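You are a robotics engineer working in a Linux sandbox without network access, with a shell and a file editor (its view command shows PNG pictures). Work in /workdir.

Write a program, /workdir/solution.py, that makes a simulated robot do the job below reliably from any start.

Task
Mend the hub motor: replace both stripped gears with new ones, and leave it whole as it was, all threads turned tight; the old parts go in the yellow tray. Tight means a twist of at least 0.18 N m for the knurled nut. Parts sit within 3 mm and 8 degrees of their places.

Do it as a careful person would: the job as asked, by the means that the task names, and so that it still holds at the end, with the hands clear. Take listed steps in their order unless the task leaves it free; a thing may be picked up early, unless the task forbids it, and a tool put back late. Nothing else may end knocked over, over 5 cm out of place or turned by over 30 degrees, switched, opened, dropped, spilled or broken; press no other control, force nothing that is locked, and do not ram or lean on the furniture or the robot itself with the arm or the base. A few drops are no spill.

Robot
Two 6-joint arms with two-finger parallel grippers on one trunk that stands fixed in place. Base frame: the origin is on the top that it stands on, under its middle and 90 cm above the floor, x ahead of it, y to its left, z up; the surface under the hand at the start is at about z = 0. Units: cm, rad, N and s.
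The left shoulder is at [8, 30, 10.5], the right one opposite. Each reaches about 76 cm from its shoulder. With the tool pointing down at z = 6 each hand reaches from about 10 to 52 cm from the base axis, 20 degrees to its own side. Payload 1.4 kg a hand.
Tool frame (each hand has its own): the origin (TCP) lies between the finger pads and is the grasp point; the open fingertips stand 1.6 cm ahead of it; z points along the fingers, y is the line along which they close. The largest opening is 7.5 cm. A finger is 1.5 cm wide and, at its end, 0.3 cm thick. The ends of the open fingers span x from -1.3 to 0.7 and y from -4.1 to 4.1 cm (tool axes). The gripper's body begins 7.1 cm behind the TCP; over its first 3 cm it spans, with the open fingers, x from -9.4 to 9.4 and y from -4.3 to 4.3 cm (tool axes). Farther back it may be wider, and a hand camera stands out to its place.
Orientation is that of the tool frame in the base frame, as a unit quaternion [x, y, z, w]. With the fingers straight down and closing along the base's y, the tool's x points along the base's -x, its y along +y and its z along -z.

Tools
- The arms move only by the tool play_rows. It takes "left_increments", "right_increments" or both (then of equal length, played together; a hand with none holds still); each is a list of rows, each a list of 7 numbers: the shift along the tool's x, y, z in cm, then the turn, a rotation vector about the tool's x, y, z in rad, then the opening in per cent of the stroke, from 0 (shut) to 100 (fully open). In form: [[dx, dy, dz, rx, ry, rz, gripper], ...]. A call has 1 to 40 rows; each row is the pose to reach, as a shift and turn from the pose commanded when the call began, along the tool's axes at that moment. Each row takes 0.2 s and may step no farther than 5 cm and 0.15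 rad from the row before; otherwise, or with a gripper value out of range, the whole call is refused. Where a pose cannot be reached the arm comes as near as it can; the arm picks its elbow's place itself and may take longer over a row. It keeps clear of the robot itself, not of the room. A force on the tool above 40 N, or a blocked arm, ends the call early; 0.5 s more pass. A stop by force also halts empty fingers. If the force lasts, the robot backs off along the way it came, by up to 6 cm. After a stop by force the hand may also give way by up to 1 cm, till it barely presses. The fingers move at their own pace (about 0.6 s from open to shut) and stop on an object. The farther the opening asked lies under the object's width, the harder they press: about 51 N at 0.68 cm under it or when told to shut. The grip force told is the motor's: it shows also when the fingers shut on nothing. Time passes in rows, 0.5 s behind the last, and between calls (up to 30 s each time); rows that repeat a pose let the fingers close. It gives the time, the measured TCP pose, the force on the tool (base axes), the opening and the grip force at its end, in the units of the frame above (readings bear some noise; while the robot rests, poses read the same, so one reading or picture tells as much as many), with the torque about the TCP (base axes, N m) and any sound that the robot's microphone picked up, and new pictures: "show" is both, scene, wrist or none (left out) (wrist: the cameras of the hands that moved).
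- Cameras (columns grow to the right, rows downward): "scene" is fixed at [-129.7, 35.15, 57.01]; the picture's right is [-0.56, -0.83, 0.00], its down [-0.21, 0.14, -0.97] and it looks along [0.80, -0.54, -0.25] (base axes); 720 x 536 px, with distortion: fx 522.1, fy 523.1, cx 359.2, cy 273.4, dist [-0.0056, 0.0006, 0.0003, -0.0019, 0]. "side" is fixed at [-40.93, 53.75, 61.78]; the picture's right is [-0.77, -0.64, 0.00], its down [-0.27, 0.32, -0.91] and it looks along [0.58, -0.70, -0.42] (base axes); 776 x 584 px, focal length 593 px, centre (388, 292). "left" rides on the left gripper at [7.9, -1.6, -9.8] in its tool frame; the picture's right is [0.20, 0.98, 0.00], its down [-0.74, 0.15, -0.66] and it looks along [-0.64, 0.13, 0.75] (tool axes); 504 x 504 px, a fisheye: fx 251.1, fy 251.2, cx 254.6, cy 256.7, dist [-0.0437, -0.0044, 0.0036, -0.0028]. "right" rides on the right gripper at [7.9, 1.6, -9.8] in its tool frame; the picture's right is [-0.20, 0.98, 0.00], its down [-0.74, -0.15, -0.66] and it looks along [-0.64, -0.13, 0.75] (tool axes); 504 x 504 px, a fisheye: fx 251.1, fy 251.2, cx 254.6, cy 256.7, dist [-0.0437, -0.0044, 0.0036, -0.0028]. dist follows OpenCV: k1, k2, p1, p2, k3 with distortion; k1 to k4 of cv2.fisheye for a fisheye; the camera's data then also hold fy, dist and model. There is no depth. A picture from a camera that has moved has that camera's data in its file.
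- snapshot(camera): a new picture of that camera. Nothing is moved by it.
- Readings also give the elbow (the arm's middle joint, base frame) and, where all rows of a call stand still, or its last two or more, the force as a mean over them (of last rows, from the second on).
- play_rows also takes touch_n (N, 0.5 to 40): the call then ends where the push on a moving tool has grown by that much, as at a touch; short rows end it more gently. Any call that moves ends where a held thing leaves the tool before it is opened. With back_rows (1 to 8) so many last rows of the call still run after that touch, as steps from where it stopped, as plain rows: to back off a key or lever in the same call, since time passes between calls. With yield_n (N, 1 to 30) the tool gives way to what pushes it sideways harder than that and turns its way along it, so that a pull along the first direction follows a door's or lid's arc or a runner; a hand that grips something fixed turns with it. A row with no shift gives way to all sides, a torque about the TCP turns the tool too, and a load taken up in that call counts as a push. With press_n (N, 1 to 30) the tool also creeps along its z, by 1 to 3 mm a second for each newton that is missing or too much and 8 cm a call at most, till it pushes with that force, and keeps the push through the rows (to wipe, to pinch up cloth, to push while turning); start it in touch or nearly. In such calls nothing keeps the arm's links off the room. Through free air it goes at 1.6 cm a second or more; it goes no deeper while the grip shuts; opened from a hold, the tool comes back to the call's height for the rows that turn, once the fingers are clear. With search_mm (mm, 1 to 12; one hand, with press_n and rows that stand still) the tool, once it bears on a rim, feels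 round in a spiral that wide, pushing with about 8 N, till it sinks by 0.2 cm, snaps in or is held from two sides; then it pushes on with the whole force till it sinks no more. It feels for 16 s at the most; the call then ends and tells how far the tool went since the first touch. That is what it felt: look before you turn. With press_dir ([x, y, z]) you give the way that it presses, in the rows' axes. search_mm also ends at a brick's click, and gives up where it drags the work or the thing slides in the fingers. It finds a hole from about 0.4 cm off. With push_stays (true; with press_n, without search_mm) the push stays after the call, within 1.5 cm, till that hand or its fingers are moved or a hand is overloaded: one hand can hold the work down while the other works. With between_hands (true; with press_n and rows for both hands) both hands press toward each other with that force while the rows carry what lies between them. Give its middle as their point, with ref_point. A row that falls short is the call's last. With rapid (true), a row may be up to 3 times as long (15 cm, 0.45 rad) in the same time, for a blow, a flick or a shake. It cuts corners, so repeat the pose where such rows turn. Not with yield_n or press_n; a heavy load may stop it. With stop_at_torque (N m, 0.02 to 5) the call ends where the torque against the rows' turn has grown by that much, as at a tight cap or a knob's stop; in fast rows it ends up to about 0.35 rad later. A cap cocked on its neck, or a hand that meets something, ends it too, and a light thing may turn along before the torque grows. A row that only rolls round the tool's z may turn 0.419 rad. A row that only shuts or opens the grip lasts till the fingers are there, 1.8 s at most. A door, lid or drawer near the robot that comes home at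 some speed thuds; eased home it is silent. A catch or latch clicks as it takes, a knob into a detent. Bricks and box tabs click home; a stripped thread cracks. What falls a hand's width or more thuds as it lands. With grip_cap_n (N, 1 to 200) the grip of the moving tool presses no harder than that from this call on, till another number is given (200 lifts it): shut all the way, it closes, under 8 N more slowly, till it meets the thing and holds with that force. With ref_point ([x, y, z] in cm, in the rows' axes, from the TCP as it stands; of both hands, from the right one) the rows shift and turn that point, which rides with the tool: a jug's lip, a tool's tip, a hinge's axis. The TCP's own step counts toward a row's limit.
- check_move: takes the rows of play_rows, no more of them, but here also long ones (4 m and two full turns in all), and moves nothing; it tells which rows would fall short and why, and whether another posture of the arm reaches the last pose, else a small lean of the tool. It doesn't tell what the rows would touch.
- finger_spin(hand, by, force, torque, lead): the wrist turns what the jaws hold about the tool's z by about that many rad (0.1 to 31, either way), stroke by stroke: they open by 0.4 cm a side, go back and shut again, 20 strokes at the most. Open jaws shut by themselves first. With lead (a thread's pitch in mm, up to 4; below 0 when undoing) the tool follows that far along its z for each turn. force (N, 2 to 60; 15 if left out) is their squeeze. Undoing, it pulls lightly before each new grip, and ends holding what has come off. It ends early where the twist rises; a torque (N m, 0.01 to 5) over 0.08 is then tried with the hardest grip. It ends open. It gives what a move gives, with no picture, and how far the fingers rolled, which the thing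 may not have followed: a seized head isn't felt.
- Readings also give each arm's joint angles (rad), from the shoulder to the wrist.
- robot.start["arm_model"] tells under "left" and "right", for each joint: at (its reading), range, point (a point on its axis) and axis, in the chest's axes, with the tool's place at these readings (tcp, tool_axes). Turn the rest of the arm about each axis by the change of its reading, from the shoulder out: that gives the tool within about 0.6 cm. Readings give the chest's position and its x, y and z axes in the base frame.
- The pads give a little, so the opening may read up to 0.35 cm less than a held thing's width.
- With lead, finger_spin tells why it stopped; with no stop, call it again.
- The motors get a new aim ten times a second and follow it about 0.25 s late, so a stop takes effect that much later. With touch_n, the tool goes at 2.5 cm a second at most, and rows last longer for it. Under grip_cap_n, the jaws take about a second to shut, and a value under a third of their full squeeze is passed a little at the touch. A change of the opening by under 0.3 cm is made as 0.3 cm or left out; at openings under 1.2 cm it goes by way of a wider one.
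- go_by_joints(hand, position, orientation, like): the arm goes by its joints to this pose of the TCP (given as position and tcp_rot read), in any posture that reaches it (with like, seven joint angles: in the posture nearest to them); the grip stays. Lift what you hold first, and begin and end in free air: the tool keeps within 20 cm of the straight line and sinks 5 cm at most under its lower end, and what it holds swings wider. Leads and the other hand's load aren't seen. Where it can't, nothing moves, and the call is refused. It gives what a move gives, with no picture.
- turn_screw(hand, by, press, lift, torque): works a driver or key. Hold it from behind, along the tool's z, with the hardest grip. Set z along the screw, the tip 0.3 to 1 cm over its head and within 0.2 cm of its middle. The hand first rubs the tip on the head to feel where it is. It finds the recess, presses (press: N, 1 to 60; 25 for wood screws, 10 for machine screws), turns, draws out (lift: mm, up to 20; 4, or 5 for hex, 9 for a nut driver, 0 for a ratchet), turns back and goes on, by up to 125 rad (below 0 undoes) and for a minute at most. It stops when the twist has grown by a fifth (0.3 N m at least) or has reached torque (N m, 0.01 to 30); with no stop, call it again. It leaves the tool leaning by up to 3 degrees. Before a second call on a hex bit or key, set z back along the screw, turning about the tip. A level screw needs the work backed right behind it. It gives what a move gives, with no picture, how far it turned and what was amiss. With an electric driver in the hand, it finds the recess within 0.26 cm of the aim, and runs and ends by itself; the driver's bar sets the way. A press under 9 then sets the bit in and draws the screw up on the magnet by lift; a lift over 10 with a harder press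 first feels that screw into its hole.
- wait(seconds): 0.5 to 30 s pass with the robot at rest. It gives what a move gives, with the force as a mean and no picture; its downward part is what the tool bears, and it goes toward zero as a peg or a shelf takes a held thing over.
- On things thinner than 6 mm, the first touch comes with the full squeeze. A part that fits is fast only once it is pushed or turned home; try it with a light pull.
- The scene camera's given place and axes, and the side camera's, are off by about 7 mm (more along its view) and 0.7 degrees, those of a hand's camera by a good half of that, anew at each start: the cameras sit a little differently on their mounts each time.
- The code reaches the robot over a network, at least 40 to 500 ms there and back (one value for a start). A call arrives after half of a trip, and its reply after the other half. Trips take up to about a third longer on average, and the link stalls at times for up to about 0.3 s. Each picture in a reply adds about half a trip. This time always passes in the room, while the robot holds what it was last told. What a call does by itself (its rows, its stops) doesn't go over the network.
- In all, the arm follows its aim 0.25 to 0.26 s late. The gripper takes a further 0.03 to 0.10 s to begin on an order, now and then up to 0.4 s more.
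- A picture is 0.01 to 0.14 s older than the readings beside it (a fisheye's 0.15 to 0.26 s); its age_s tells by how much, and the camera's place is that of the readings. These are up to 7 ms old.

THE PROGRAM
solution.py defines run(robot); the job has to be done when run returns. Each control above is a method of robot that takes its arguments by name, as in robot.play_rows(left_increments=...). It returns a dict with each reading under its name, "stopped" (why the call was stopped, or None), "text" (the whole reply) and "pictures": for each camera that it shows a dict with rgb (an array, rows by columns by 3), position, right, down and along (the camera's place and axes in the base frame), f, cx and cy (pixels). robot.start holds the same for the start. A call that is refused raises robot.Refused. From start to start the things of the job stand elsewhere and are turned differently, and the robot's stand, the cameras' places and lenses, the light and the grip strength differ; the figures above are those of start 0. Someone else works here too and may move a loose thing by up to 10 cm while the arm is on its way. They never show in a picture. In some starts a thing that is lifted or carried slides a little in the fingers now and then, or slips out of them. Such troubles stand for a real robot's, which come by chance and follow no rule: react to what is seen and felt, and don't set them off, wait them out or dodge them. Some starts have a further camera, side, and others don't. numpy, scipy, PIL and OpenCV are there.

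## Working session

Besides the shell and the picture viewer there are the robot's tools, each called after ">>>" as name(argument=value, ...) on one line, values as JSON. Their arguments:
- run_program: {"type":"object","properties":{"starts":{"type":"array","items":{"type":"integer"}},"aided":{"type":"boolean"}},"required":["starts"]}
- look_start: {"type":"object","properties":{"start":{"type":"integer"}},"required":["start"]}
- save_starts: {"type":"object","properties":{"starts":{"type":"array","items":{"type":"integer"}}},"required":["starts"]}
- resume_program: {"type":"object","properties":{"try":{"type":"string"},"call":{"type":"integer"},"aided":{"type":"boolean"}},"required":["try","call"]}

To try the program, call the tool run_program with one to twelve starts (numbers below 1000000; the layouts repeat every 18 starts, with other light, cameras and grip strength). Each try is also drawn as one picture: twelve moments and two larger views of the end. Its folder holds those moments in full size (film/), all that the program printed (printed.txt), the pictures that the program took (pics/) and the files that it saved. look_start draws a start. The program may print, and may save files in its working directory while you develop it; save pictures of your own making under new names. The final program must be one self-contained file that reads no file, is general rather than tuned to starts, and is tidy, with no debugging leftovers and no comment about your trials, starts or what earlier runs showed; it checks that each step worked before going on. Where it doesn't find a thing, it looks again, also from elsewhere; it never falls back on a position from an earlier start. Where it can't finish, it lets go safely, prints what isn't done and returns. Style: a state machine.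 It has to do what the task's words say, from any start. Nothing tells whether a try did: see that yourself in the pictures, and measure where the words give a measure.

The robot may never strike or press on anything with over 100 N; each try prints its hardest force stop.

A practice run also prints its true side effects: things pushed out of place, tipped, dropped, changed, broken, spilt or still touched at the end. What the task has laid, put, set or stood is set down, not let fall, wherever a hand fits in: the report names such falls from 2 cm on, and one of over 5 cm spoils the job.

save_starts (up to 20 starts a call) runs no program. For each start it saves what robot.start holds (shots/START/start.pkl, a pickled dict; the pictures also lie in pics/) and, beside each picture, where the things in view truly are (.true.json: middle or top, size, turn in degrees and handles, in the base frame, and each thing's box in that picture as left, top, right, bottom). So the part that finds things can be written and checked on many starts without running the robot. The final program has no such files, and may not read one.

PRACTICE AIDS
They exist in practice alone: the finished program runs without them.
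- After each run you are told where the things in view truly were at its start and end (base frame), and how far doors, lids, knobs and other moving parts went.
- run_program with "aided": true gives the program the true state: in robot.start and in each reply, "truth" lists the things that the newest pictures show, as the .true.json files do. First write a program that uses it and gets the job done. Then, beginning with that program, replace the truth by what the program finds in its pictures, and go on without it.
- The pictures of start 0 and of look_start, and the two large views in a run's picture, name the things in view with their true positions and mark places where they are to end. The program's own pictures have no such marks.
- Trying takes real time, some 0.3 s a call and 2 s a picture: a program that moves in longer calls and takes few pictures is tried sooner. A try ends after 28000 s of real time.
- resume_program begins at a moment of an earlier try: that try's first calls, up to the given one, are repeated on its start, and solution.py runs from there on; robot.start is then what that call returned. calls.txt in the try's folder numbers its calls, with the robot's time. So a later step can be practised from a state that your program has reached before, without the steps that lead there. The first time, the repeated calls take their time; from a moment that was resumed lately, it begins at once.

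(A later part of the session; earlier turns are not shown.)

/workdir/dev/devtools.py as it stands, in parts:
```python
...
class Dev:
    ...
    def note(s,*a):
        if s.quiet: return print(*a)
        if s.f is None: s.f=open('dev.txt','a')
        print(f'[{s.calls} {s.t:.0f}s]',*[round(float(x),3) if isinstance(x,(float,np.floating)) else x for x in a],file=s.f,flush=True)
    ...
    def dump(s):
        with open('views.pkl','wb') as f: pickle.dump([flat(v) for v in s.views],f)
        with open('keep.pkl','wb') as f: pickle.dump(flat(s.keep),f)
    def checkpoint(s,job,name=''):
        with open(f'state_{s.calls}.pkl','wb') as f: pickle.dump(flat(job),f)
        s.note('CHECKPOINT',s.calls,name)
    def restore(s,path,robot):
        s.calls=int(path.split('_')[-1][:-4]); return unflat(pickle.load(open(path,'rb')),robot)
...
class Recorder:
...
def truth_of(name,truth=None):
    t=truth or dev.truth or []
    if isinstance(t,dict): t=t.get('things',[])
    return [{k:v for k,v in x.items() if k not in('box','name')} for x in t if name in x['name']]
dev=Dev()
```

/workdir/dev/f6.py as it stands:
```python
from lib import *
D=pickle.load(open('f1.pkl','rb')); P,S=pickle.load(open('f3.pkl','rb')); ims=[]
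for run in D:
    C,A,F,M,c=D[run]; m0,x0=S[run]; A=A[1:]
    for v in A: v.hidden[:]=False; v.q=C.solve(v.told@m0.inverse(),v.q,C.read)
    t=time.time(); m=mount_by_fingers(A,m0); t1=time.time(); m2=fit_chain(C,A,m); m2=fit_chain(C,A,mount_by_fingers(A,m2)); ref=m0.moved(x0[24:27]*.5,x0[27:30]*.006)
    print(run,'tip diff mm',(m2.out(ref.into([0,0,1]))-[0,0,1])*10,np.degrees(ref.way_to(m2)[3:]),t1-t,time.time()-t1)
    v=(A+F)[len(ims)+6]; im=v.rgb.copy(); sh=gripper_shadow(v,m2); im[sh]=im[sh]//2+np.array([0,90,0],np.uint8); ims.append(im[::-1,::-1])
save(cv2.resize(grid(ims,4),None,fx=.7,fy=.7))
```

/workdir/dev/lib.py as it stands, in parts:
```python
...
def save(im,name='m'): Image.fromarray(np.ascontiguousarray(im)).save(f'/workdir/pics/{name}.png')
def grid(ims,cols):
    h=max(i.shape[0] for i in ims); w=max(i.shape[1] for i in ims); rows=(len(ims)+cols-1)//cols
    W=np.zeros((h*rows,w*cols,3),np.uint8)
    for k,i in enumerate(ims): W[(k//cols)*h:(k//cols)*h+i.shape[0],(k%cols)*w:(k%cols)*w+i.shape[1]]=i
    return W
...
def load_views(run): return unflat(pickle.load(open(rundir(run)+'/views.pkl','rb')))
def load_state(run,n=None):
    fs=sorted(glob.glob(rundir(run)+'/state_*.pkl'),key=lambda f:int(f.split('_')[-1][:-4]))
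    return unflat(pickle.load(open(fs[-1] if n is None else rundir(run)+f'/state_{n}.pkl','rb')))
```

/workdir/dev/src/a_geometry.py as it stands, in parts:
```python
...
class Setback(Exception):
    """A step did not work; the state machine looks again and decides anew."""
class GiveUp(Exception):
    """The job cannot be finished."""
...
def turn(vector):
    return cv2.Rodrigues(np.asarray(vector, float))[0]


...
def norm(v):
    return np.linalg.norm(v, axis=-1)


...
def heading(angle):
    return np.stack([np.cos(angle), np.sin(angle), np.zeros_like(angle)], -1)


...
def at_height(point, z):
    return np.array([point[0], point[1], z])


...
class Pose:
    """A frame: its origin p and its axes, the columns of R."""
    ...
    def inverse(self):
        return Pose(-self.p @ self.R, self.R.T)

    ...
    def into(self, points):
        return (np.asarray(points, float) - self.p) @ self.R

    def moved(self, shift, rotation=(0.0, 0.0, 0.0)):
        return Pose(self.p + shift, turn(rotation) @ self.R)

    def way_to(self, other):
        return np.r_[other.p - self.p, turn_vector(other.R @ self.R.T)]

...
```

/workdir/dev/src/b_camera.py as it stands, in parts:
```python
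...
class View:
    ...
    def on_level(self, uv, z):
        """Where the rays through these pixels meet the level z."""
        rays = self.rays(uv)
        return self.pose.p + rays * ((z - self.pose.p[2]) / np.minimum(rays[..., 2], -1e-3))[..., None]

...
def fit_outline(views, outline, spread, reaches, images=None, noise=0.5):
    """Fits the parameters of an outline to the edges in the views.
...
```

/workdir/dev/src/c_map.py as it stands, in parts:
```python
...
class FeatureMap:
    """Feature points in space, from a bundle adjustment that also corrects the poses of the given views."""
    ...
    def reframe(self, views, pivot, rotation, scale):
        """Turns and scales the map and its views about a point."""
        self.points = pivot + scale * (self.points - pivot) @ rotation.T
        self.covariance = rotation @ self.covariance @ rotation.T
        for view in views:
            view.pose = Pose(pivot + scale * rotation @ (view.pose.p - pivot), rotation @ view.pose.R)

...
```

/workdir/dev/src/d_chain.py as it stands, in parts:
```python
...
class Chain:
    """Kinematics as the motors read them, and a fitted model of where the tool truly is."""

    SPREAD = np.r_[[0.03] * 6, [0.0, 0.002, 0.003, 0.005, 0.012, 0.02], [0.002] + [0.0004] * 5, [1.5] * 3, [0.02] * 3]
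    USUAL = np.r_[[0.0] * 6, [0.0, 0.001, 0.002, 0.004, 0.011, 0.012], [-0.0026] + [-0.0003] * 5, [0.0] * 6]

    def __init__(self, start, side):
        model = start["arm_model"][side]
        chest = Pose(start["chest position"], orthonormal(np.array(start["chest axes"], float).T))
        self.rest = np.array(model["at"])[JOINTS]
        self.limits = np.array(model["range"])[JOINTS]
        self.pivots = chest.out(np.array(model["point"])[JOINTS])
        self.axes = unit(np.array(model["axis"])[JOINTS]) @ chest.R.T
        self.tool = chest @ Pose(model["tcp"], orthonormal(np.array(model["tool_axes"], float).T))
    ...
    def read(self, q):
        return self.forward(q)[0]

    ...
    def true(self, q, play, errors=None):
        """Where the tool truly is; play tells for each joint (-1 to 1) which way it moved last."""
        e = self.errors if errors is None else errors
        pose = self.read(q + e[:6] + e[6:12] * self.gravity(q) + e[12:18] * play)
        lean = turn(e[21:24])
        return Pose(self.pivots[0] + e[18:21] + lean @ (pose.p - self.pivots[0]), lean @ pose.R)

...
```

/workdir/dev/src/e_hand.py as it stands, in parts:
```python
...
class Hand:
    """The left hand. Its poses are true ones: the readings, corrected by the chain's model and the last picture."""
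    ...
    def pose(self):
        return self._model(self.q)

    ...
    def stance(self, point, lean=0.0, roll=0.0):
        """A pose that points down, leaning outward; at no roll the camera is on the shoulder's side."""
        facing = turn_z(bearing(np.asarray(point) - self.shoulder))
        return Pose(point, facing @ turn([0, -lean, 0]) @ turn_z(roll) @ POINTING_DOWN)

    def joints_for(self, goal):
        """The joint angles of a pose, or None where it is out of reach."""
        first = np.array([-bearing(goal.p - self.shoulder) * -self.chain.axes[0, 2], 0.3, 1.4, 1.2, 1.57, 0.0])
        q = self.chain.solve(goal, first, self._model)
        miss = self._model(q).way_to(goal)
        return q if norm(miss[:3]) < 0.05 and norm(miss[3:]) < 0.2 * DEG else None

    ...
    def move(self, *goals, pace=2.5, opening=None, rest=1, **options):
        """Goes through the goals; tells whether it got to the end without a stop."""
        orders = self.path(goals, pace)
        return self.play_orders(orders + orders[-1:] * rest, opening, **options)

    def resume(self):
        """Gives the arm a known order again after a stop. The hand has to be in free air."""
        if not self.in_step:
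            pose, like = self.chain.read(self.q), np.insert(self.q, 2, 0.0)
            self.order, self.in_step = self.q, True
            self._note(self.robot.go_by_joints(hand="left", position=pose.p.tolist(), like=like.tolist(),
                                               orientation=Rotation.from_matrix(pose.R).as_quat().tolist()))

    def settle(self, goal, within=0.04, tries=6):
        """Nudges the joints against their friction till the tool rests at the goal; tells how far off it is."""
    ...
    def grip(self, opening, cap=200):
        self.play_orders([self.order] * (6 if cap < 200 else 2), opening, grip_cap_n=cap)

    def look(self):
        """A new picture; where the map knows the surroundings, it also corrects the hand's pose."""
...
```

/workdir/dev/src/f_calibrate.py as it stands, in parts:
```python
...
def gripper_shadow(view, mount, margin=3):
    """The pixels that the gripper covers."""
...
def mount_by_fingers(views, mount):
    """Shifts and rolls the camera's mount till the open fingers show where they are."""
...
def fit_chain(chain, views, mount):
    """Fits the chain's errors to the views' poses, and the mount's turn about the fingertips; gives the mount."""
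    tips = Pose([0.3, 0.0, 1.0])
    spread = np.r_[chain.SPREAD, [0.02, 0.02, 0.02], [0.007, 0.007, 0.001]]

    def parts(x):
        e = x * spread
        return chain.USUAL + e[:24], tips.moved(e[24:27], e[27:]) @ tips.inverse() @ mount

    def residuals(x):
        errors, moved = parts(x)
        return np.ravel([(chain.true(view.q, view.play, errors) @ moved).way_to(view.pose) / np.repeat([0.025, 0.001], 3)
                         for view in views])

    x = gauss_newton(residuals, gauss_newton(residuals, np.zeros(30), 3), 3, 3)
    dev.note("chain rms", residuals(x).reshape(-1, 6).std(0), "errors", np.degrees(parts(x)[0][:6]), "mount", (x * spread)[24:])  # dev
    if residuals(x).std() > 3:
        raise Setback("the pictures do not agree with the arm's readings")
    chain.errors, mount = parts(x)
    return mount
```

View /workdir/pics/m.png

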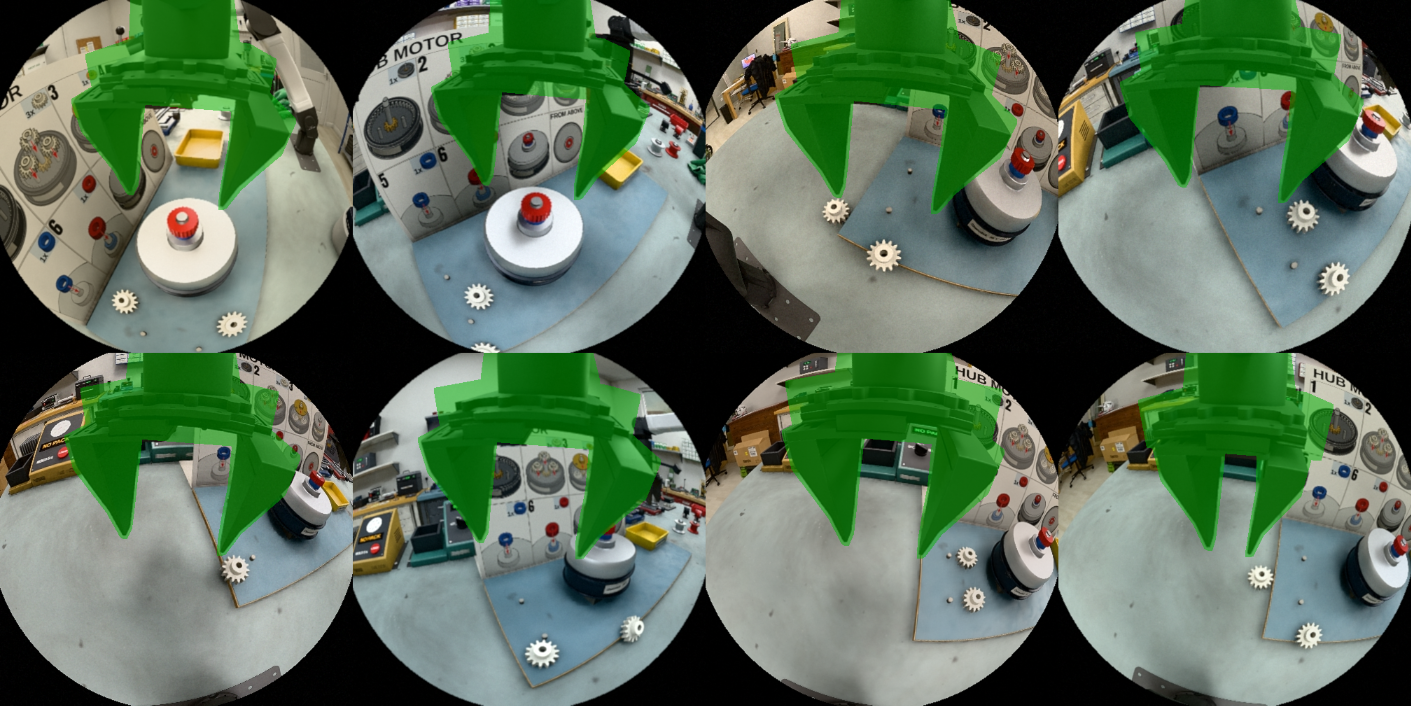

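```bash
cd /workdir/dev; python - <<'E'
s=open('src/f_calibrate.py').read()
s=s.replace("spread = np.r_[chain.SPREAD, [0.02, 0.02, 0.02], [0.007, 0.007, 0.001]]","spread = np.r_[chain.SPREAD, 0.007, 0.007]")
s=s.replace("return chain.USUAL + e[:24], tips.moved(e[24:27], e[27:]) @ tips.inverse() @ mount","return chain.USUAL + e[:-2], tips.moved(0, [*e[-2:], 0]) @ tips.inverse() @ mount")
s=s.replace("np.zeros(30), 3)","0 * spread, 3)")
open('src/f_calibrate.py','w').write(s)
s=open('src/d_chain.py').read()
s=s.replace("""    SPREAD = np.r_[[0.03] * 6, [0.0, 0.002, 0.003, 0.005, 0.012, 0.02], [0.002] + [0.0004] * 5, [1.5] * 3, [0.02] * 3]
    USUAL = np.r_[[0.0] * 6, [0.0, 0.001, 0.002, 0.004, 0.011, 0.012], [-0.0026] + [-0.0003] * 5, [0.0] * 6]
""","""    # The errors: each joint's offset, sag and slack, the base's shift and lean, the tool's shift.
    SPREAD = np.r_[[0.03] * 6, [0.0, 0.002, 0.003, 0.005, 0.012, 0.02], [0.0005] * 6, [1.5] * 3, [0.02] * 3, [0.06] * 3]
    USUAL = np.r_[[0.0] * 6, [0.0, 0.001, 0.002, 0.004, 0.011, 0.012], [-0.0026] + [-0.0003] * 5, [0.0] * 9]
""")
s=s.replace("e[12:18] * play)\n","e[12:18] * play) @ Pose(e[24:])\n")
open('src/d_chain.py','w').write(s)
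s=open('f6.py').read()
s=s.replace("A=A[1:]\n","A=A[1:]; C.errors=C.USUAL.copy()\n")
open('f6.py','w').write(s)
E
python f6.py
```

```text
chain rms [0.67 0.74 0.76 0.39 0.81 0.5 ] errors [-0.06  0.3  -0.26 -1.15  1.88 -0.25] mount [-0.06  0.2   0.02 -0.01 -0.  ]
chain rms [0.65 0.73 0.76 0.38 0.8  0.5 ] errors [-0.06  0.3  -0.28 -1.12  1.88 -1.28] mount [-0.03  0.16  0.02 -0.   -0.  ]
003_start0 tip diff mm [-0.01 -0.02  0.05] [-0.13 -0.01 -0.12] 0.7770333290100098 2.677391767501831
chain rms [0.41 0.91 0.85 0.46 0.92 0.58] errors [-0.66  0.54 -0.57  2.16 -0.67 -2.58] mount [-0.    0.12  0.02 -0.   -0.  ]
chain rms [0.4  0.9  0.85 0.47 0.92 0.58] errors [-0.66  0.54 -0.58  2.17 -0.68 -2.92] mount [ 0.    0.1   0.02 -0.   -0.  ]
003_start3 tip diff mm [0.07 0.01 0.01] [-0.01  0.09  0.02] 0.6748032569885254 2.8321614265441895
chain rms [1.07 1.41 1.25 0.66 1.38 1.26] errors [-0.05  0.09  1.11  0.38 -0.09  1.86] mount [ 0.01  0.06 -0.01 -0.01 -0.  ]
chain rms [1.08 1.37 1.24 0.67 1.39 1.27] errors [-0.05  0.09  1.08  0.39 -0.09  1.3 ] mount [ 0.02  0.04 -0.01 -0.   -0.  ]
004_start1 tip diff mm [ 0.06  0.   -0.01] [-0.    0.13  0.01] 0.43813085556030273 1.6925783157348633
chain rms [0.52 1.09 0.9  1.13 0.84 0.66] errors [0.42 0.2  0.98 2.14 2.37 0.14] mount [ 0.04 -0.05  0.05 -0.    0.01]
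chain rms [0.52 1.09 0.89 1.14 0.8  0.66] errors [ 0.43  0.18  0.94  2.12  2.36 -0.05] mount [ 0.03 -0.06  0.05 -0.    0.  ]
004_start2 tip diff mm [ 0.13  0.02 -0.04] [0.04 0.18 0.09] 0.4245309829711914 1.7356534004211426
chain rms [1.44 0.75 1.34 0.64 1.32 0.78] errors [-0.08 -0.25 -0.31  3.29 -2.17 -1.23] mount [ 0.07 -0.12 -0.02  0.01  0.01]
chain rms [1.44 0.74 1.33 0.64 1.31 0.79] errors [-0.08 -0.27 -0.29  3.24 -2.17 -0.46] mount [ 0.04 -0.08 -0.02  0.    0.  ]
004_start4 tip diff mm [ 0.   -0.06  0.01] [-0.12  0.05 -0.16] 0.4631483554840088 1.7845861911773682
chain rms [0.93 0.68 1.21 0.83 0.71 0.51] errors [-0.85  0.04 -0.   -3.64  0.82 -4.14] mount [ 0.12  0.02  0.03 -0.    0.01]
chain rms [0.92 0.67 1.19 0.84 0.69 0.51] errors [-0.85  0.02 -0.03 -3.65  0.82 -4.38] mount [ 0.12  0.01  0.03 -0.    0.  ]
004_start5 tip diff mm [ 0.03 -0.04 -0.04] [-0.04  0.06 -0.05] 0.46354007720947266 1.754758358001709
chain rms [0.68 0.81 0.87 0.52 1.3  0.67] errors [-0.97 -0.15  0.79 -1.19 -2.5  -2.83] mount [-0.05  0.06  0.02  0.    0.01]
chain rms [0.7  0.82 0.87 0.54 1.29 0.67] errors [-0.97 -0.16  0.78 -1.21 -2.5  -2.66] mount [-0.06  0.07  0.02 -0.    0.  ]
004_start6 tip diff mm [ 0.07 -0.04  0.03] [-0.08  0.17 -0.11] 0.4880189895629883 1.7459049224853516
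chain rms [0.59 0.83 0.86 0.62 0.98 0.47] errors [ 0.56  0.66  0.48  1.25 -0.24  3.13] mount [ 0.09  0.05  0.   -0.   -0.  ]
chain rms [0.59 0.83 0.87 0.62 0.99 0.47] errors [ 0.56  0.67  0.48  1.25 -0.24  3.12] mount [ 0.09  0.05  0.    0.   -0.  ]
004_start7 tip diff mm [ 0.07 -0.01 -0.04] [-0.    0.01  0.02] 0.4334380626678467 1.7395663261413574
```

```bash
cd /workdir/dev; sed -i 's/\[0.02\] \* 3, \[0.06\] \* 3\]/[0.02] * 3, [0.1] * 3]/' src/d_chain.py
sed -i 's/first = np.array(\[-bearing(goal.p - self.shoulder) \* -self.chain.axes\[0, 2\], 0.3, 1.4, 1.2, 1.57, 0.0\])/first = np.array([-bearing(goal.p - self.shoulder), 0.3, 1.4, 1.2, 1.57, 0.0])/' src/e_hand.py
cat >> src/f_calibrate.py <<'E'


COVER_FACE = 5.42     # radius of the cover's flat top
NUT_OVER_FACE = 2.9   # height of the nut's middle over it
FACE_HEIGHT = 9.2     # rough height of it over the bench


def blobs(mask, least):
    """The pixels (column, row) of each patch of the mask, largest first."""
    count, labels, stats, _ = cv2.connectedComponentsWithStats(mask.astype(np.uint8))
    return [np.argwhere(labels == k)[:, ::-1] for k in sorted(range(1, count), key=lambda k: -stats[k, 4])
            if stats[k, 4] >= least]


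def fit_face(views, guess, spread, reaches):
    """Fits the rim of the cover's flat top: gives its shift, lean and growth, and the share of it that was seen."""
    angles = np.arange(60) * np.pi / 30

    def outline(x, view):
        axes = view.pose.R.T @ turn([x[3], x[4], 0])
        outward = heading(angles) @ axes.T
        points = view.pose.into(guess + x[:3]) + outward * COVER_FACE * (1 + x[5])
        return points, heading(angles + np.pi / 2) @ axes.T, outward, np.ones(60, bool), np.ones(60)

    return fit_outline(views, outline, spread, reaches)


def spot_motor(view):
    """The middle of the cover's top, found as a wide pale disc under a red nut; None if there is none."""
    r, g, b = np.moveaxis(cv2.GaussianBlur(view.rgb, (0, 0), 1).astype(float), 2, 0)
    best, most = None, 36
    for patch in blobs((r > 1.9 * np.maximum(g, b)) & (r > 50), 120)[:8]:
        for height in (-1.5, 0, 1.5):
            nut = view.on_level(patch.mean(0), FACE_HEIGHT + NUT_OVER_FACE + height)
            area = len(patch) * (norm(nut - view.pose.p) / view.focal[0]) ** 2
            if 4 < area < 13:
                x, _, count = fit_face([view], nut - NUT_OVER_FACE * UP, [0.5, 0.5, 0.5, 0.04, 0.04, 0.001], (10, 7, 4, 3, 2))
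                dev.note("motor?", nut, area, count, x[:3])  # dev
                if count > most and norm(x[:3]) < 3.5:
                    best, most = nut - NUT_OVER_FACE * UP + x[:3], count
    return best


def find_motor(hand):
    for swing in (-40, -15, -60, 15, 45, -30):
        hand.move(hand.stance(at_height(hand.shoulder + 32 * heading(swing * DEG), 22), 22 * DEG, 10 * DEG))
        face = spot_motor(hand.look())
        if face is not None:
            return face
    raise GiveUp("the motor was not found")


def calibrate(hand, face):
    """Looks at the motor from all round and corrects the hand's readings by it; gives the cover's top and the views."""
    tour = [((0, 0, 19), 14, -45), ((0, 0, 17.5), 11, 20), ((0, 0, 18.5), 12, 85), ((-4, -8, 17.5), 13, 40),
            ((-8, 4, 18), 6, 30), ((-9, 12, 13), 0, 55), ((2, 16, 12), 0, -25), ((-5, 26, 12), 0, -45),
            ((-3, 32, 14), 5, 30), ((-4, 24, 14), 0, 5), ((-6, 15, 17), 25, -10), ((-5, 8, 17), 8, -20)]
    views = []
    for (x, y, z), lean, roll in tour:
        hand.move(hand.stance([face[0] + x, face[1] + y, z], lean * DEG, roll * DEG), rest=2)
        views.append(hand.look())
    mount = mount_by_fingers(views, hand.mount)
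    for view in views:
        view.hidden = gripper_shadow(view, mount)
    room = FeatureMap(views)
    for view in views[1], views[0], views[2], views[4]:
        guess = spot_motor(view)
        if guess is not None:
            x, share, _ = fit_face(views, guess, [1, 1, 1, 0.03, 0.03, 0.01], (12, 8, 5, 3, 2, 2))
            dev.note("face", guess + x[:3], np.degrees(x[3:5]), x[5], share, "map", len(room.points), room.support)  # dev
            if share > 0.6:
                break
    else:
        raise Setback("the motor's cover could not be measured")
    face = guess + x[:3]
    room.reframe(views, face, turn([x[3], x[4], 0]).T, 1 / (1 + x[5]))
    for view in views:
        view.hidden = np.zeros_like(view.hidden)
    for _ in range(2):
        mount = fit_chain(hand.chain, views, mount_by_fingers(views, mount))
    for view in views:
        view.hidden = gripper_shadow(view, mount)
    hand.mount, hand.map = mount, room
    return face, views
E
cat > build.py <<'E'
import sys,glob,re
# build.py dev <script>  |  build.py final
src=''.join(open(f).read() for f in sorted(glob.glob('/workdir/dev/src/*.py')))
if sys.argv[1]=='final':
    out=''.join(l for l in src.splitlines(True) if not l.rstrip().endswith('# dev'))
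else:
    out=src+'\n'+open('/workdir/dev/devtools.py').read()+'\n'+open(sys.argv[2]).read()
    for a in sys.argv[3:]: out+='\n'+a+'\n'
compile(out,'solution.py','exec')
open('/workdir/solution.py','w').write(out)
E
cat > x1.py <<'E'
def run(robot):
    robot=Recorder(robot)
    try:
        hand=Hand(robot); hand.resume()
        face=find_motor(hand); dev.note('face',face)
        face,views=calibrate(hand,face)
        top=face+[0,0,3.26]
        hand.move(hand.stance(top+[0,0,4],6*DEG,0)); hand.look()
        dev.checkpoint(dict(hand=hand,face=face))
        for roll in (0,60,-60):
            g=hand.stance(top+[0,0,0],0,roll*DEG); dev.note('reach',[z for z in np.arange(0,5,.2) if hand.joints_for(g.moved([0,0,z])) is not None][-1:])
            hand.move(g,opening=4.5); hand.look(); dev.note('settled',hand.settle(g)); hand.look(); dev.note('off',hand.pose.way_to(g)*10)
    finally:
        dev.dump()
E
python build.py dev x1.py
```

```text
(no output)
```

>>> run_program(starts=[0], aided=true)

```text
start 0: the program ran to its end; ended at 75 s after 54 calls; force stops 0; side effects: none; picture: runs/006_start0/film.png
truly, at the start (base frame, cm): planet gear middle [23.5, 15.0, 2.2], turned -175.0 degrees; planet gear middle [38.1, 15.9, 2.2], turned 86.0 degrees; motor cover middle [31.8, 6.3, 8.6], turned -90.0 degrees; seal spacer middle [31.8, 6.3, 10.9], turned -90.0 degrees; knurled nut middle [31.8, 6.3, 11.9], turned -90.0 degrees; yellow tray top [36.2, -21.1, 1.6], turned -90.0 degrees; scrap tray middle [36.2, -21.1, 2.7], turned -90.0 degrees; crimp press sliding table middle [54.0, -36.0, 3.8], slid to 12.0 (shut 0.0, open 12.0); wheel hub bearing middle [32.0, -47.0, 4.1], slid to 0.0 (shut 0.0, open 0.7); wheel hub middle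 [32.0, -47.0, 1.9], turned 0.0 degrees; motor shell middle [31.8, 6.3, 7.3], turned -90.0 degrees; programmer speed limit dial middle [59.5, -12.2, 6.6], turned to 0.0 degrees (shut 0.0, open 120.0); crimp press ram middle [66.5, -36.0, 16.7], slid to -0.0 (shut 0.0, open 3.6); pack charger mode dial middle [58.8, 25.3, 7.4], turned to 0.0 degrees (shut 0.0, open 120.0); wheel hub bearing middle [26.0, -56.0, 4.1], slid to 0.0 (shut 0.0, open 0.7); wheel hub middle [26.0, -56.0, 1.9], turned 0.0 degrees
truly, at the end (base frame, cm): planet gear middle [23.5, 15.0, 2.2], turned -175.0 degrees; planet gear middle [38.1, 15.9, 2.2], turned 86.0 degrees; motor cover middle [31.8, 6.3, 8.6], turned -90.0 degrees; seal spacer middle [31.8, 6.3, 10.9], turned -90.0 degrees; knurled nut middle [31.8, 6.3, 11.9], turned -90.0 degrees; yellow tray top [36.2, -21.1, 1.6], turned -90.0 degrees; motor shell middle [31.8, 6.3, 7.3], turned -90.0 degrees; scrap tray middle [36.2, -21.1, 2.7], turned -90.0 degrees; motor repair board middle [31.4, -1.9, 1.4], turned -90.0 degrees; motor leaflet middle [48.2, 3.0, 14.9], turned -90.0 degrees; crimp press sliding table middle [54.0, -36.0, 3.8], slid to 12.0 (shut 0.0, open 12.0); wheel hub bearing middle [32.0, -47.0, 4.1], slid to 0.0 (shut 0.0, open 0.7); wheel hub middle [32.0, -47.0, 1.9], turned 0.0 degrees; programmer speed limit dial middle [59.5, -12.2, 6.6], turned to 0.0 degrees (shut 0.0, open 120.0); crimp press ram middle [66.5, -36.0, 16.7], slid to -0.0 (shut 0.0, open 3.6); wheel hub bearing middle [26.0, -56.0, 4.1], slid to 0.0 (shut 0.0, open 0.7)
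truly, parts that move: crimp press sliding table slides from 0 (shut) to 120 (open) mm: 120 at the start, 120 to 120 on the way, 120 at the end; wheel hub bearing slides from 0 (shut) to 7 (open) mm: 0 at the start, 0 to 0 on the way, 0 at the end; programmer speed limit dial turns from 0 (shut) to 120 (open) degrees: 0 at the start, 0 to 0 on the way, 0 at the end; crimp press ram slides from 0 (shut) to 36 (open) mm: -0 at the start, -0 to -0 on the way, -0 at the end; pack charger mode dial turns from 0 (shut) to 120 (open) degrees: 0 at the start, 0 to 0 on the way, 0 at the end; load tester load button slides from 0 (shut) to 3 (open) mm: -0 at the start, -0 to -0 on the way, -0 at the end; crimp press lever turns from 0 (shut) to 75 (open) degrees: -0 at the start, -0 to -0 on the way, -0 at the end
```

```bash
cd /workdir/runs; d=$(ls -d * | tail -1); cat $d/dev.txt; tail -3 $d/calls.txt
```

```text
[2 4s]   at [30.31  9.67 21.88] lag [-2.63  1.65 -1.26] [ 0.1  0.4 -0. ] F [-1.2  1.5 -1.4] Tz -0.01 w 7.5 0.0  
[3 4s]   view 0
[3 4s] motor? [31.45  6.19 10.6 ] 5.438 60 [-0.15 -0.08  0.34]
[3 4s] motor? [30.5   6.89 12.1 ] 4.55 58 [ 0.79 -0.76 -1.14]
[3 4s] motor? [ 23.86 -32.15  10.6 ] 4.874 14 [-1.49  0.52 -0.99]
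[3 4s] motor? [ 23.57 -28.19  12.1 ] 4.078 13 [-1.86  0.29 -0.72]
[3 4s] face [31.3   6.11  8.04]
[4 7s]   at [31.24  6.16 19.23] lag [-0.32  0.86  2.43] [-0.6  0.   0.7] F [-0.3  1.  -0.2] Tz 0.07 w 7.5 0.1  
[5 7s]   view 1
[6 10s]   at [31.26  5.99 17.65] lag [ 0.5  -0.26  1.45] [ 0.2 -0.2 -0.3] F [0.3 0.  1.1] Tz -0.03 w 7.5 0.0  
[7 10s]   view 2
[8 13s]   at [31.26  6.09 18.37] lag [-0.42 -0.26 -1.26] [ 0.3  0.3 -0.5] F [ 1.8 -1.5  2.5] Tz -0.01 w 7.5 0.1  
[9 13s]   view 3
[10 16s]   at [27.43 -1.72 17.62] lag [-0.22  0.77  1.23] [-0.5  0.1  0.2] F [-1.2  1.2 -0.8] Tz 0.03 w 7.5 0.1  
[11 16s]   view 4
[12 19s]   at [23.28  9.85 17.97] lag [ 0.77 -1.75 -0.33] [-0.1  0.1  0.1] F [ 1.  -1.5  1.3] Tz 0.04 w 7.5 0.1  
[13 19s]   view 5
[14 22s]   at [22.18 18.12 12.99] lag [-1.32 -0.36 -0.12] [ 0.1  0.2 -0.3] F [ 0.2 -1.1  0.9] Tz 0.0 w 7.5 0.1  
[15 22s]   view 6
[16 25s]   at [33.1  22.07 11.97] lag [-1.81  0.06 -0.37] [0.1 0.1 0.2] F [-2.6  1.1 -1.3] Tz 0.03 w 7.5 0.1  
[17 25s]   view 7
[18 27s]   at [26.47 32.12 11.97] lag [ 1.73 -0.7  -0.21] [ 0.3 -0.2 -0.2] F [2.3 0.2 0.7] Tz 0.02 w 7.5 0.0  
[19 27s]   view 8
[20 31s]   at [28.16 37.98 13.91] lag [-1.54 -0.53 -1.01] [ 0.1  0.2 -0.6] F [ 0.4 -1.4 -0.5] Tz -0.04 w 7.5 0.1  
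[21 31s]   view 9
[22 34s]   at [27.27 30.21 13.99] lag [-0.47  0.17 -0.1 ] [-0.3 -0.2  0.3] F [-1.5  0.5 -1.6] Tz 0.04 w 7.5 0.1  
[23 34s]   view 10
[24 37s]   at [25.23 21.06 17.  ] lag [-0.62 -0.47  0.09] [-0.4  0.6  0.4] F [ 2.1 -1.6  2.9] Tz 0.04 w 7.5 0.1  
[25 37s]   view 11
[26 39s]   at [26.33 14.25 16.95] lag [-0.01  1.   -0.55] [ 0.1 -0.2  0.5] F [-2.1  2.2 -2.4] Tz 0.05 w 7.5 0.0  
[27 39s]   view 12
[27 39s] motor? [32.55  6.31 10.6 ] 6.043 52 [-0.45  0.05  1.01]
[27 39s] motor? [31.56  6.58 12.1 ] 4.94 56 [ 0.53 -0.21 -0.48]
[27 39s] motor? [47.8  4.4 10.6] 4.17 9 [-0.67 -0.44 -0.15]
[27 39s] motor? [ 24.88 -32.21  10.6 ] 4.746 6 [-1.47 -0.13 -0.07]
[27 39s] face [32.02  6.37  8.78] [-1.27  1.36] -0.006 0.857 map 486 [115 207 109 156 155  86 121 114  49 104 226 178]
[27 39s] chain rms [1.16 1.34 1.09 0.58 0.9  1.39] errors [ 0.11 -0.04 -0.42 -1.16  2.01 -0.15] mount [-0.04  0.19  0.13 -0.01  0.  ]
[27 39s] chain rms [1.15 1.34 1.09 0.59 0.88 1.39] errors [ 0.11 -0.04 -0.45 -1.13  2.   -1.14] mount [-0.02  0.14  0.12 -0.    0.  ]
[28 45s]   at [31.97  6.47 15.99] lag [-0.32  1.09 -0.46] [ 0.2 -0.4 -0.3] F [-4.7  5.4 -4.3] Tz -0.06 w 7.5 0.1  
[29 45s] look 115 [-0.67  0.33 -0.32  0.    0.   -0.12]
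[29 45s]   view 13
[29 45s] CHECKPOINT 29 
[29 45s] reach [np.float64(1.6)]
[30 47s]   at [31.95  6.36 12.31] lag [-0.71 -0.24  2.62] [-0.2 -0.3 -0.3] F [0.4 0.  0.2] Tz -0.01 w 4.5 0.0  
[31 47s] look 103 [-0.09 -0.68 -0.07 -0.05 -0.03 -0.15]
[31 47s]   view 14
[32 49s]   at [31.93  6.34 11.93] lag [-1.76 -0.68  1.59] [-0.1 -0.3 -0.5] F [-0.9 -0.4  0.6] Tz -0.03 w 4.5 0.1  
[33 50s]   at [32.14  6.4  12.  ] lag [-1.23 -1.27  1.07] [-0.  -0.5 -0.4] F [ 4.  -3.   2.3] Tz -0.05 w 4.5 0.1  
[34 51s]   at [31.98  6.41 12.  ] lag [-0.6   0.48  0.54] [ 0.  -0.1  0.1] F [-2.1  1.4 -1.4] Tz -0.02 w 4.5 0.1  
[35 52s]   at [32.04  6.37 12.07] lag [-0.67  0.15  0.89] [-0.1  0.1  0.1] F [-0.7  1.6  0.1] Tz -0.03 w 4.5 0.0  
[35 52s] settled 0.036
[36 52s] look 89 [ 0.58 -0.36  0.18 -0.14  0.12 -0.04]
[36 52s]   view 15
[36 52s] off [-1.   -0.29 -0.35  0.03 -0.07 -0.03]
[36 52s] reach [np.float64(2.4000000000000004)]
[37 55s]   at [31.93  6.21 11.89] lag [ 0.17 -0.37 -1.67] [ 0.1  0.3 -0.5] F [ 1.4 -2.3  1.4] Tz -0.04 w 4.5 0.0  
[38 55s] look 55 [-0.1   0.22 -0.19 -0.06 -0.01 -0.08]
[38 55s]   view 16
[39 57s]   at [31.92  6.38 12.12] lag [-0.98 -0.38 -0.84] [ 0.2  0.1 -0.5] F [-2.6  1.3 -1.2] Tz 0.0 w 4.5 0.0  
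[40 58s]   at [32.01  6.43 12.12] lag [-1.74 -0.55 -0.02] [ 0.2 -0.1 -0.5] F [-2.4  1.8 -0.8] Tz -0.03 w 4.5 0.1  
[41 59s]   at [31.98  6.36 12.1 ] lag [-1.48  0.18  0.57] [ 0.1 -0.  -0.3] F [-5.6  3.8 -3.9] Tz 0.0 w 4.5 0.1  
[42 60s]   at [32.03  6.33 12.08] lag [-1.08 -0.02  1.03] [-0.2 -0.1 -0.1] F [-0.4 -0.5  0.3] Tz 0.02 w 4.5 0.1  
[43 61s]   at [32.05  6.32 12.02] lag [-0.85 -0.42  0.83] [-0.2  0.1 -0. ] F [-2.2  1.3 -2.3] Tz -0.02 w 4.5 0.0  
[44 62s]   at [32.16  6.32 12.08] lag [ 0.31 -1.16  1.06] [-0.2  0.   0. ] F [ 1.7 -2.1  0.9] Tz 0.02 w 4.5 0.1  
[44 62s] settled 0.152
[45 62s] look 38 [ 0.25 -0.   -0.18  0.01  0.01 -0.03]
[45 62s]   view 17
[45 62s] off [-1.43  0.31 -0.2  -0.03 -0.   -0.02]
[45 62s] reach [np.float64(2.6)]
[46 67s]   at [32.07  6.41 11.91] lag [-0.27 -0.62 -1.39] [0.2 0.5 0.5] F [ 2.4 -2.3 -0.2] Tz 0.05 w 4.5 0.1  
[47 67s] look 58 [-0.26  0.14 -0.6  -0.08  0.01 -0.01]
[47 67s]   view 18
[48 69s]   at [31.95  6.46 11.96] lag [-1.06  0.5  -2.25] [0.1 0.8 0.7] F [ 0.4 -0.3  0.1] Tz 0.01 w 4.5 0.1  
[49 70s]   at [31.97  6.34 12.05] lag [-1.11  0.48 -1.84] [0.1 0.4 0.2] F [ 0.9 -0.6 -0.2] Tz 0.01 w 4.5 0.0  
[50 71s]   at [32.01  6.33 12.24] lag [-1.55 -0.16  0.32] [ 0.1  0.  -0.1] F [-1.8  1.4 -1.7] Tz 0.0 w 4.5 0.0  
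[51 72s]   at [32.1   6.32 12.16] lag [-0.89 -0.84  1.49] [-0.1 -0.3 -0.2] F [-0.6 -0.1 -0.1] Tz -0.03 w 4.5 0.2  
[52 74s]   at [32.05  6.41 12.02] lag [-0.53 -0.44  1.19] [ 0.  -0.4 -0.3] F [ 0.1 -1.5  1.2] Tz 0.0 w 4.5 0.1  
[53 75s]   at [31.94  6.38 11.99] lag [-0.91  0.22  0.6 ] [ 0.  -0.1 -0.2] F [-1.5  1.7 -0.3] Tz -0.02 w 4.5 0.0  
[53 75s] settled 0.097
[54 75s] look 51 [-0.1   0.62 -0.5  -0.05 -0.02  0.03]
[54 75s]   view 19
[54 75s] off [ 0.23 -0.53  0.47  0.   -0.05 -0.01]
52 73.5 s play_rows
53 74.6 s play_rows
54 74.8 s snapshot
```

```bash
cd /workdir/dev; cat > v.py <<'E'
from lib import *
import sys
# v.py run numbers [box scale cols] : crops round the fingertips
V=load_views(sys.argv[1]); ns=eval('['+sys.argv[2]+']') if sys.argv[2]!='all' else range(len(V))
box=int(sys.argv[3]) if len(sys.argv)>3 else 504; s=float(sys.argv[4]) if len(sys.argv)>4 else .8; cols=int(sys.argv[5]) if len(sys.argv)>5 else 4
ims=[]
for n in ns:
    v=V[n]; c=(252,252) if box>=500 else (254,205)
    im=cv2.getRectSubPix(v.rgb,(box,box),(c[0]-.5,c[1]-.5))[::-1,::-1]
    im=np.ascontiguousarray(cv2.resize(im,None,fx=s,fy=s,interpolation=cv2.INTER_CUBIC if s>1 else cv2.INTER_AREA)); cv2.putText(im,str(v.number),(4,16),0,.6,(255,255,0),2); ims.append(im)
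save(grid(ims,min(cols,len(ims))))
E
python v.py 006 0,1,8,9,10,13,15,17,19 504 .9 3
cat > f7.py <<'E'
from lib import *
V=load_views('006'); S=load_state('006'); face=S['face']
for v in V[1:]:
    x,s,n=fit_face([v],face,[.5,.5,.01,1e-4,1e-4,1e-4],(3,2,2)); x2,s2,n=fit_face([v],face,[.5,.5,.5,1e-4,1e-4,1e-4],(3,2,2))
    print(v.number,x[:2]*10,round(s,2),x2[:3]*10,round(s2,2))
h=S['hand']
for lean in (0,8,16,24):
  print(lean,[max([z for z in np.arange(8,26,.5) if h.joints_for(Pose([*face[:2],z],h.stance(face,0,roll*DEG).R@turn([0,-lean*DEG,0]))) is not None]+[0]) for roll in (-110,-90,-60,-30,0,30,60,90,110)])
E
python f7.py
```

```text
1 [-0.1   0.02] 0.95 [-0.02 -0.06 -0.25] 0.93
2 [0.3  0.02] 0.92 [ 0.32  0.05 -0.09] 0.95
3 [-0.14 -0.03] 0.95 [-0.15 -0.05  0.07] 0.95
4 [ 0.1  -0.25] 0.8 [-0.23 -0.48  0.54] 0.71
5 [0.03 0.32] 0.87 [-0.21  0.36  0.31] 0.83
6 [-0.31  0.32] 0.78 [-0.34  0.35  0.05] 0.78
7 [ 0.24 -0.27] 0.85 [0.26 0.47 0.54] 0.88
8 [-0.1  -0.18] 0.9 [-0.16  0.07  0.18] 0.93
9 [0. 0.] 0.0 [0. 0. 0.] 0.0
10 [ 0.07 -0.06] 1.0 [-0.2   0.21  0.27] 1.0
11 [-0.01 -0.19] 0.79 [-0.27  0.07  0.25] 0.85
12 [-0.08 -0.11] 0.81 [ 0.02 -0.15 -0.14] 0.79
13 [0.3  0.07] 0.9 [ 0.35  0.02 -0.2 ] 0.9
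14 [0.3  0.07] 0.94 [ 0.37  0.05 -0.4 ] 0.94
15 [ 0.44 -0.05] 0.94 [ 0.44 -0.03  0.02] 0.98
16 [0.13 0.09] 0.78 [ 0.21  0.21 -0.5 ] 0.82
17 [0.26 0.07] 0.84 [ 0.29  0.17 -0.48] 0.8
18 [-0.11  0.02] 0.98 [-0.11 -0.04 -0.31] 1.0
19 [-0.08 -0.05] 0.9 [-0.11 -0.15 -0.45] 1.0
0 [np.float64(16.0), np.float64(15.5), np.float64(14.5), np.float64(14.0), np.float64(13.5), np.float64(13.5), np.float64(14.5), np.float64(15.0), np.float64(15.5)]
8 [np.float64(14.0), np.float64(15.0), np.float64(16.5), np.float64(17.5), np.float64(17.5), np.float64(17.5), np.float64(16.5), np.float64(15.0), np.float64(14.0)]
16 [np.float64(12.0), np.float64(14.5), np.float64(18.5), np.float64(21.0), np.float64(22.0), np.float64(21.0), np.float64(18.5), np.float64(15.0), np.float64(12.0)]
24 [np.float64(9.5), np.float64(14.0), np.float64(20.0), np.float64(24.5), np.float64(25.5), np.float64(24.5), np.float64(20.5), np.float64(14.5), np.float64(10.0)]
```

View /workdir/pics/m.png

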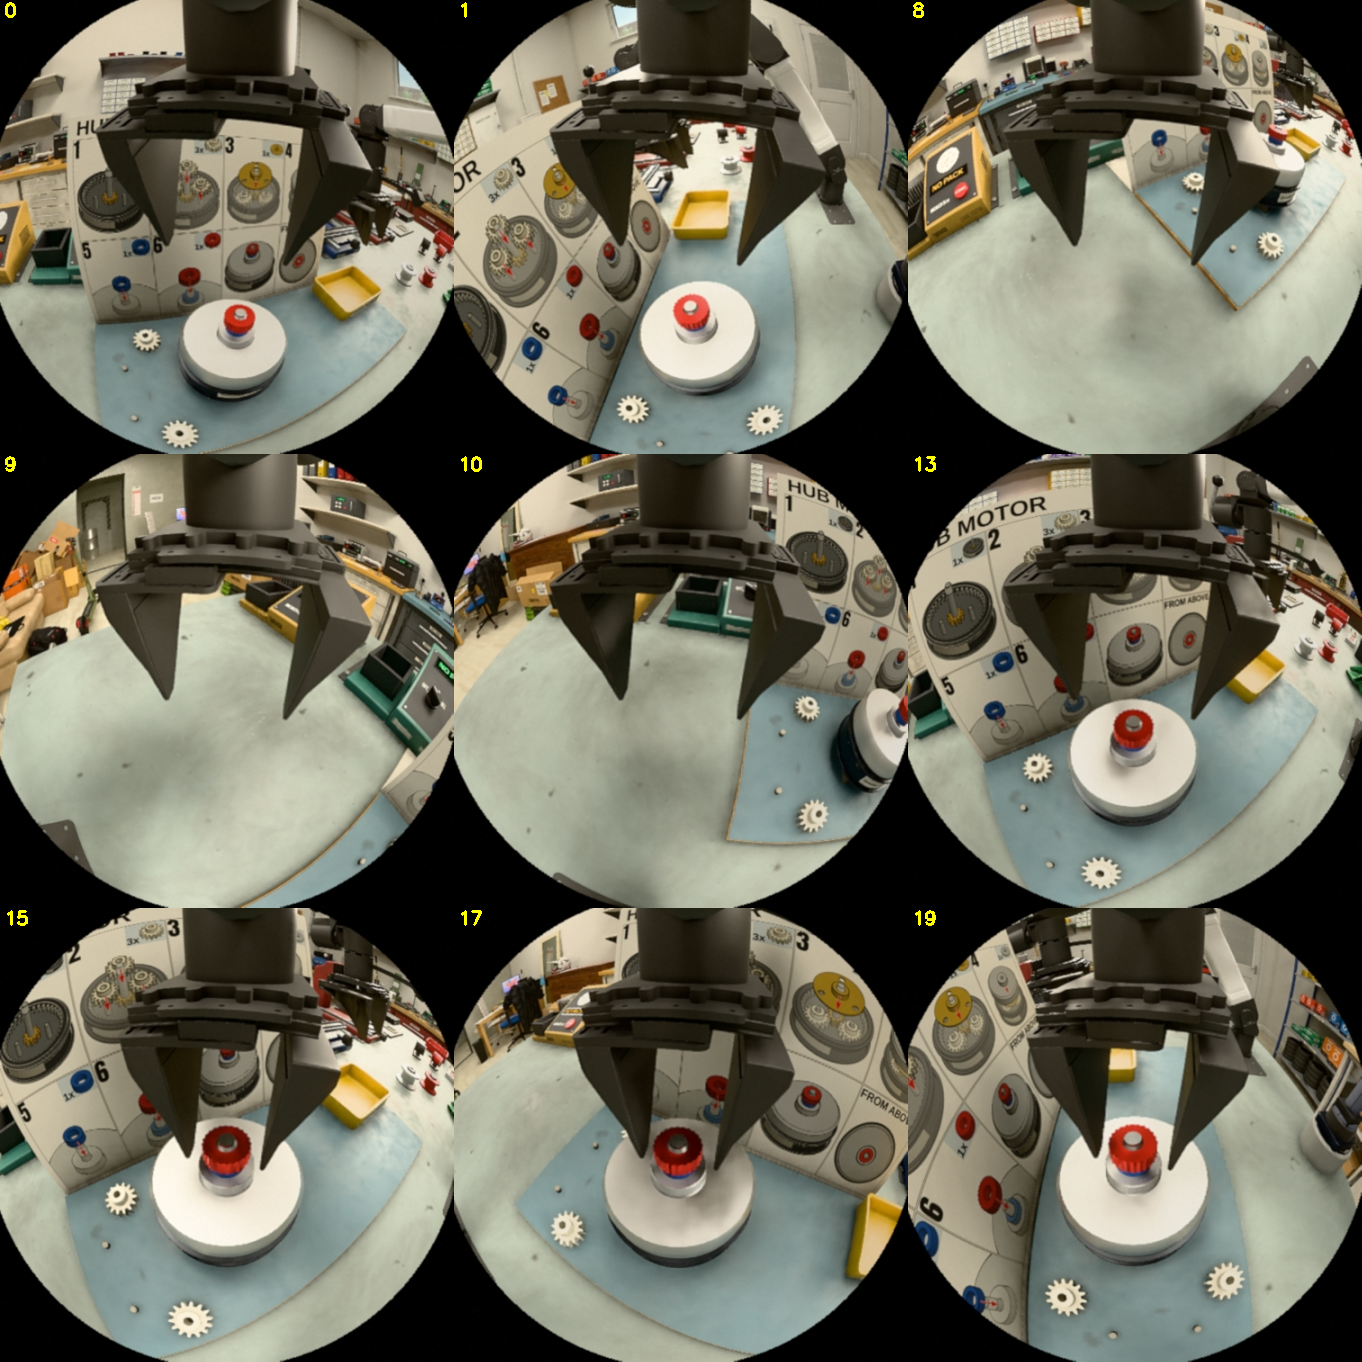

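```bash
cd /workdir/dev; cat > x2.py <<'E'
def run(robot):
    robot=Recorder(robot)
    try:
        S=dev.restore('/workdir/runs/006_start0/state_29.pkl',robot); hand,face=S['hand'],S['face']
        top=face+[0,0,3.26]
        at=lambda roll,z=0:hand.stance(top+[0,0,z],0,roll*DEG)
        hand.move(at(-100,1),opening=4.2); hand.look()
        for k in range(4):
            hand.move(at(-100)); hand.look(); hand.settle(at(-100),.06,3)
            hand.grip(0,25); 
            if k==0: hand.look()
            for roll in ((-95,-90,-85,-80,-60,0,50,100) if k==0 else (0,100)):
                hand.move(at(roll),pace=.6)
            hand.look(); dev.note(truth_of('nut'),truth_of('shell'),truth_of('cover'))
            hand.grip(4.2); hand.move(at(0),at(-100))
        hand.look(); dev.checkpoint(S)
    finally:
        dev.dump()
E
python build.py dev x2.py
```

```text
(no output)
```

>>> resume_program(try="006_start0", call=29, aided=true)

```text
start 0: the program ran to its end; ended at 147 s after 49 calls; force stops 0; side effects: none; picture: runs/007_start0/film.png
truly, at the start (base frame, cm): planet gear middle [23.5, 15.0, 2.2], turned -175.0 degrees; planet gear middle [38.1, 15.9, 2.2], turned 86.0 degrees; motor cover middle [31.8, 6.3, 8.6], turned -90.0 degrees; seal spacer middle [31.8, 6.3, 10.9], turned -90.0 degrees; knurled nut middle [31.8, 6.3, 11.9], turned -90.0 degrees; yellow tray top [36.2, -21.1, 1.6], turned -90.0 degrees; scrap tray middle [36.2, -21.1, 2.7], turned -90.0 degrees; crimp press sliding table middle [54.0, -36.0, 3.8], slid to 12.0 (shut 0.0, open 12.0); wheel hub bearing middle [32.0, -47.0, 4.1], slid to 0.0 (shut 0.0, open 0.7); wheel hub middle [32.0, -47.0, 1.9], turned 0.0 degrees; motor shell middle [31.8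, 6.3, 7.3], turned -90.0 degrees; programmer speed limit dial middle [59.5, -12.2, 6.6], turned to 0.0 degrees (shut 0.0, open 120.0); crimp press ram middle [66.5, -36.0, 16.7], slid to -0.0 (shut 0.0, open 3.6); pack charger mode dial middle [58.8, 25.3, 7.4], turned to 0.0 degrees (shut 0.0, open 120.0); wheel hub bearing middle [26.0, -56.0, 4.1], slid to 0.0 (shut 0.0, open 0.7); wheel hub middle [26.0, -56.0, 1.9], turned 0.0 degrees
truly, at the end (base frame, cm): planet gear middle [23.5, 15.0, 2.2], turned -175.0 degrees; planet gear middle [38.1, 15.9, 2.2], turned 86.0 degrees; motor cover middle [31.8, 6.3, 8.6], turned -90.0 degrees; seal spacer middle [31.8, 6.3, 10.9], turned -90.0 degrees; knurled nut middle [31.8, 6.3, 12.3], turned -13.0 degrees; yellow tray top [36.2, -21.1, 1.6], turned -90.0 degrees; motor shell middle [31.8, 6.3, 7.3], turned -90.0 degrees; scrap tray middle [36.2, -21.1, 2.7], turned -90.0 degrees; motor repair board middle [31.4, -1.9, 1.4], turned -90.0 degrees; motor leaflet middle [48.2, 3.0, 14.9], turned -90.0 degrees; crimp press sliding table middle [54.0, -36.0, 3.8], slid to 12.0 (shut 0.0, open 12.0); wheel hub bearing middle [32.0, -47.0, 4.1], slid to 0.0 (shut 0.0, open 0.7); wheel hub middle [32.0, -47.0, 1.9], turned 0.0 degrees; programmer speed limit dial middle [59.5, -12.2, 6.6], turned to 0.0 degrees (shut 0.0, open 120.0); crimp press ram middle [66.5, -36.0, 16.7], slid to -0.0 (shut 0.0, open 3.6); wheel hub bearing middle [26.0, -56.0, 4.1], slid to 0.0 (shut 0.0, open 0.7)
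truly, parts that move: crimp press sliding table slides from 0 (shut) to 120 (open) mm: 120 at the start, 120 to 120 on the way, 120 at the end; wheel hub bearing slides from 0 (shut) to 7 (open) mm: 0 at the start, 0 to 0 on the way, 0 at the end; programmer speed limit dial turns from 0 (shut) to 120 (open) degrees: 0 at the start, 0 to 0 on the way, 0 at the end; crimp press ram slides from 0 (shut) to 36 (open) mm: -0 at the start, -0 to -0 on the way, -0 at the end; pack charger mode dial turns from 0 (shut) to 120 (open) degrees: 0 at the start, 0 to 0 on the way, 0 at the end; crimp press lever turns from 0 (shut) to 75 (open) degrees: -0 at the start, -0 to -0 on the way, -0 at the end
```

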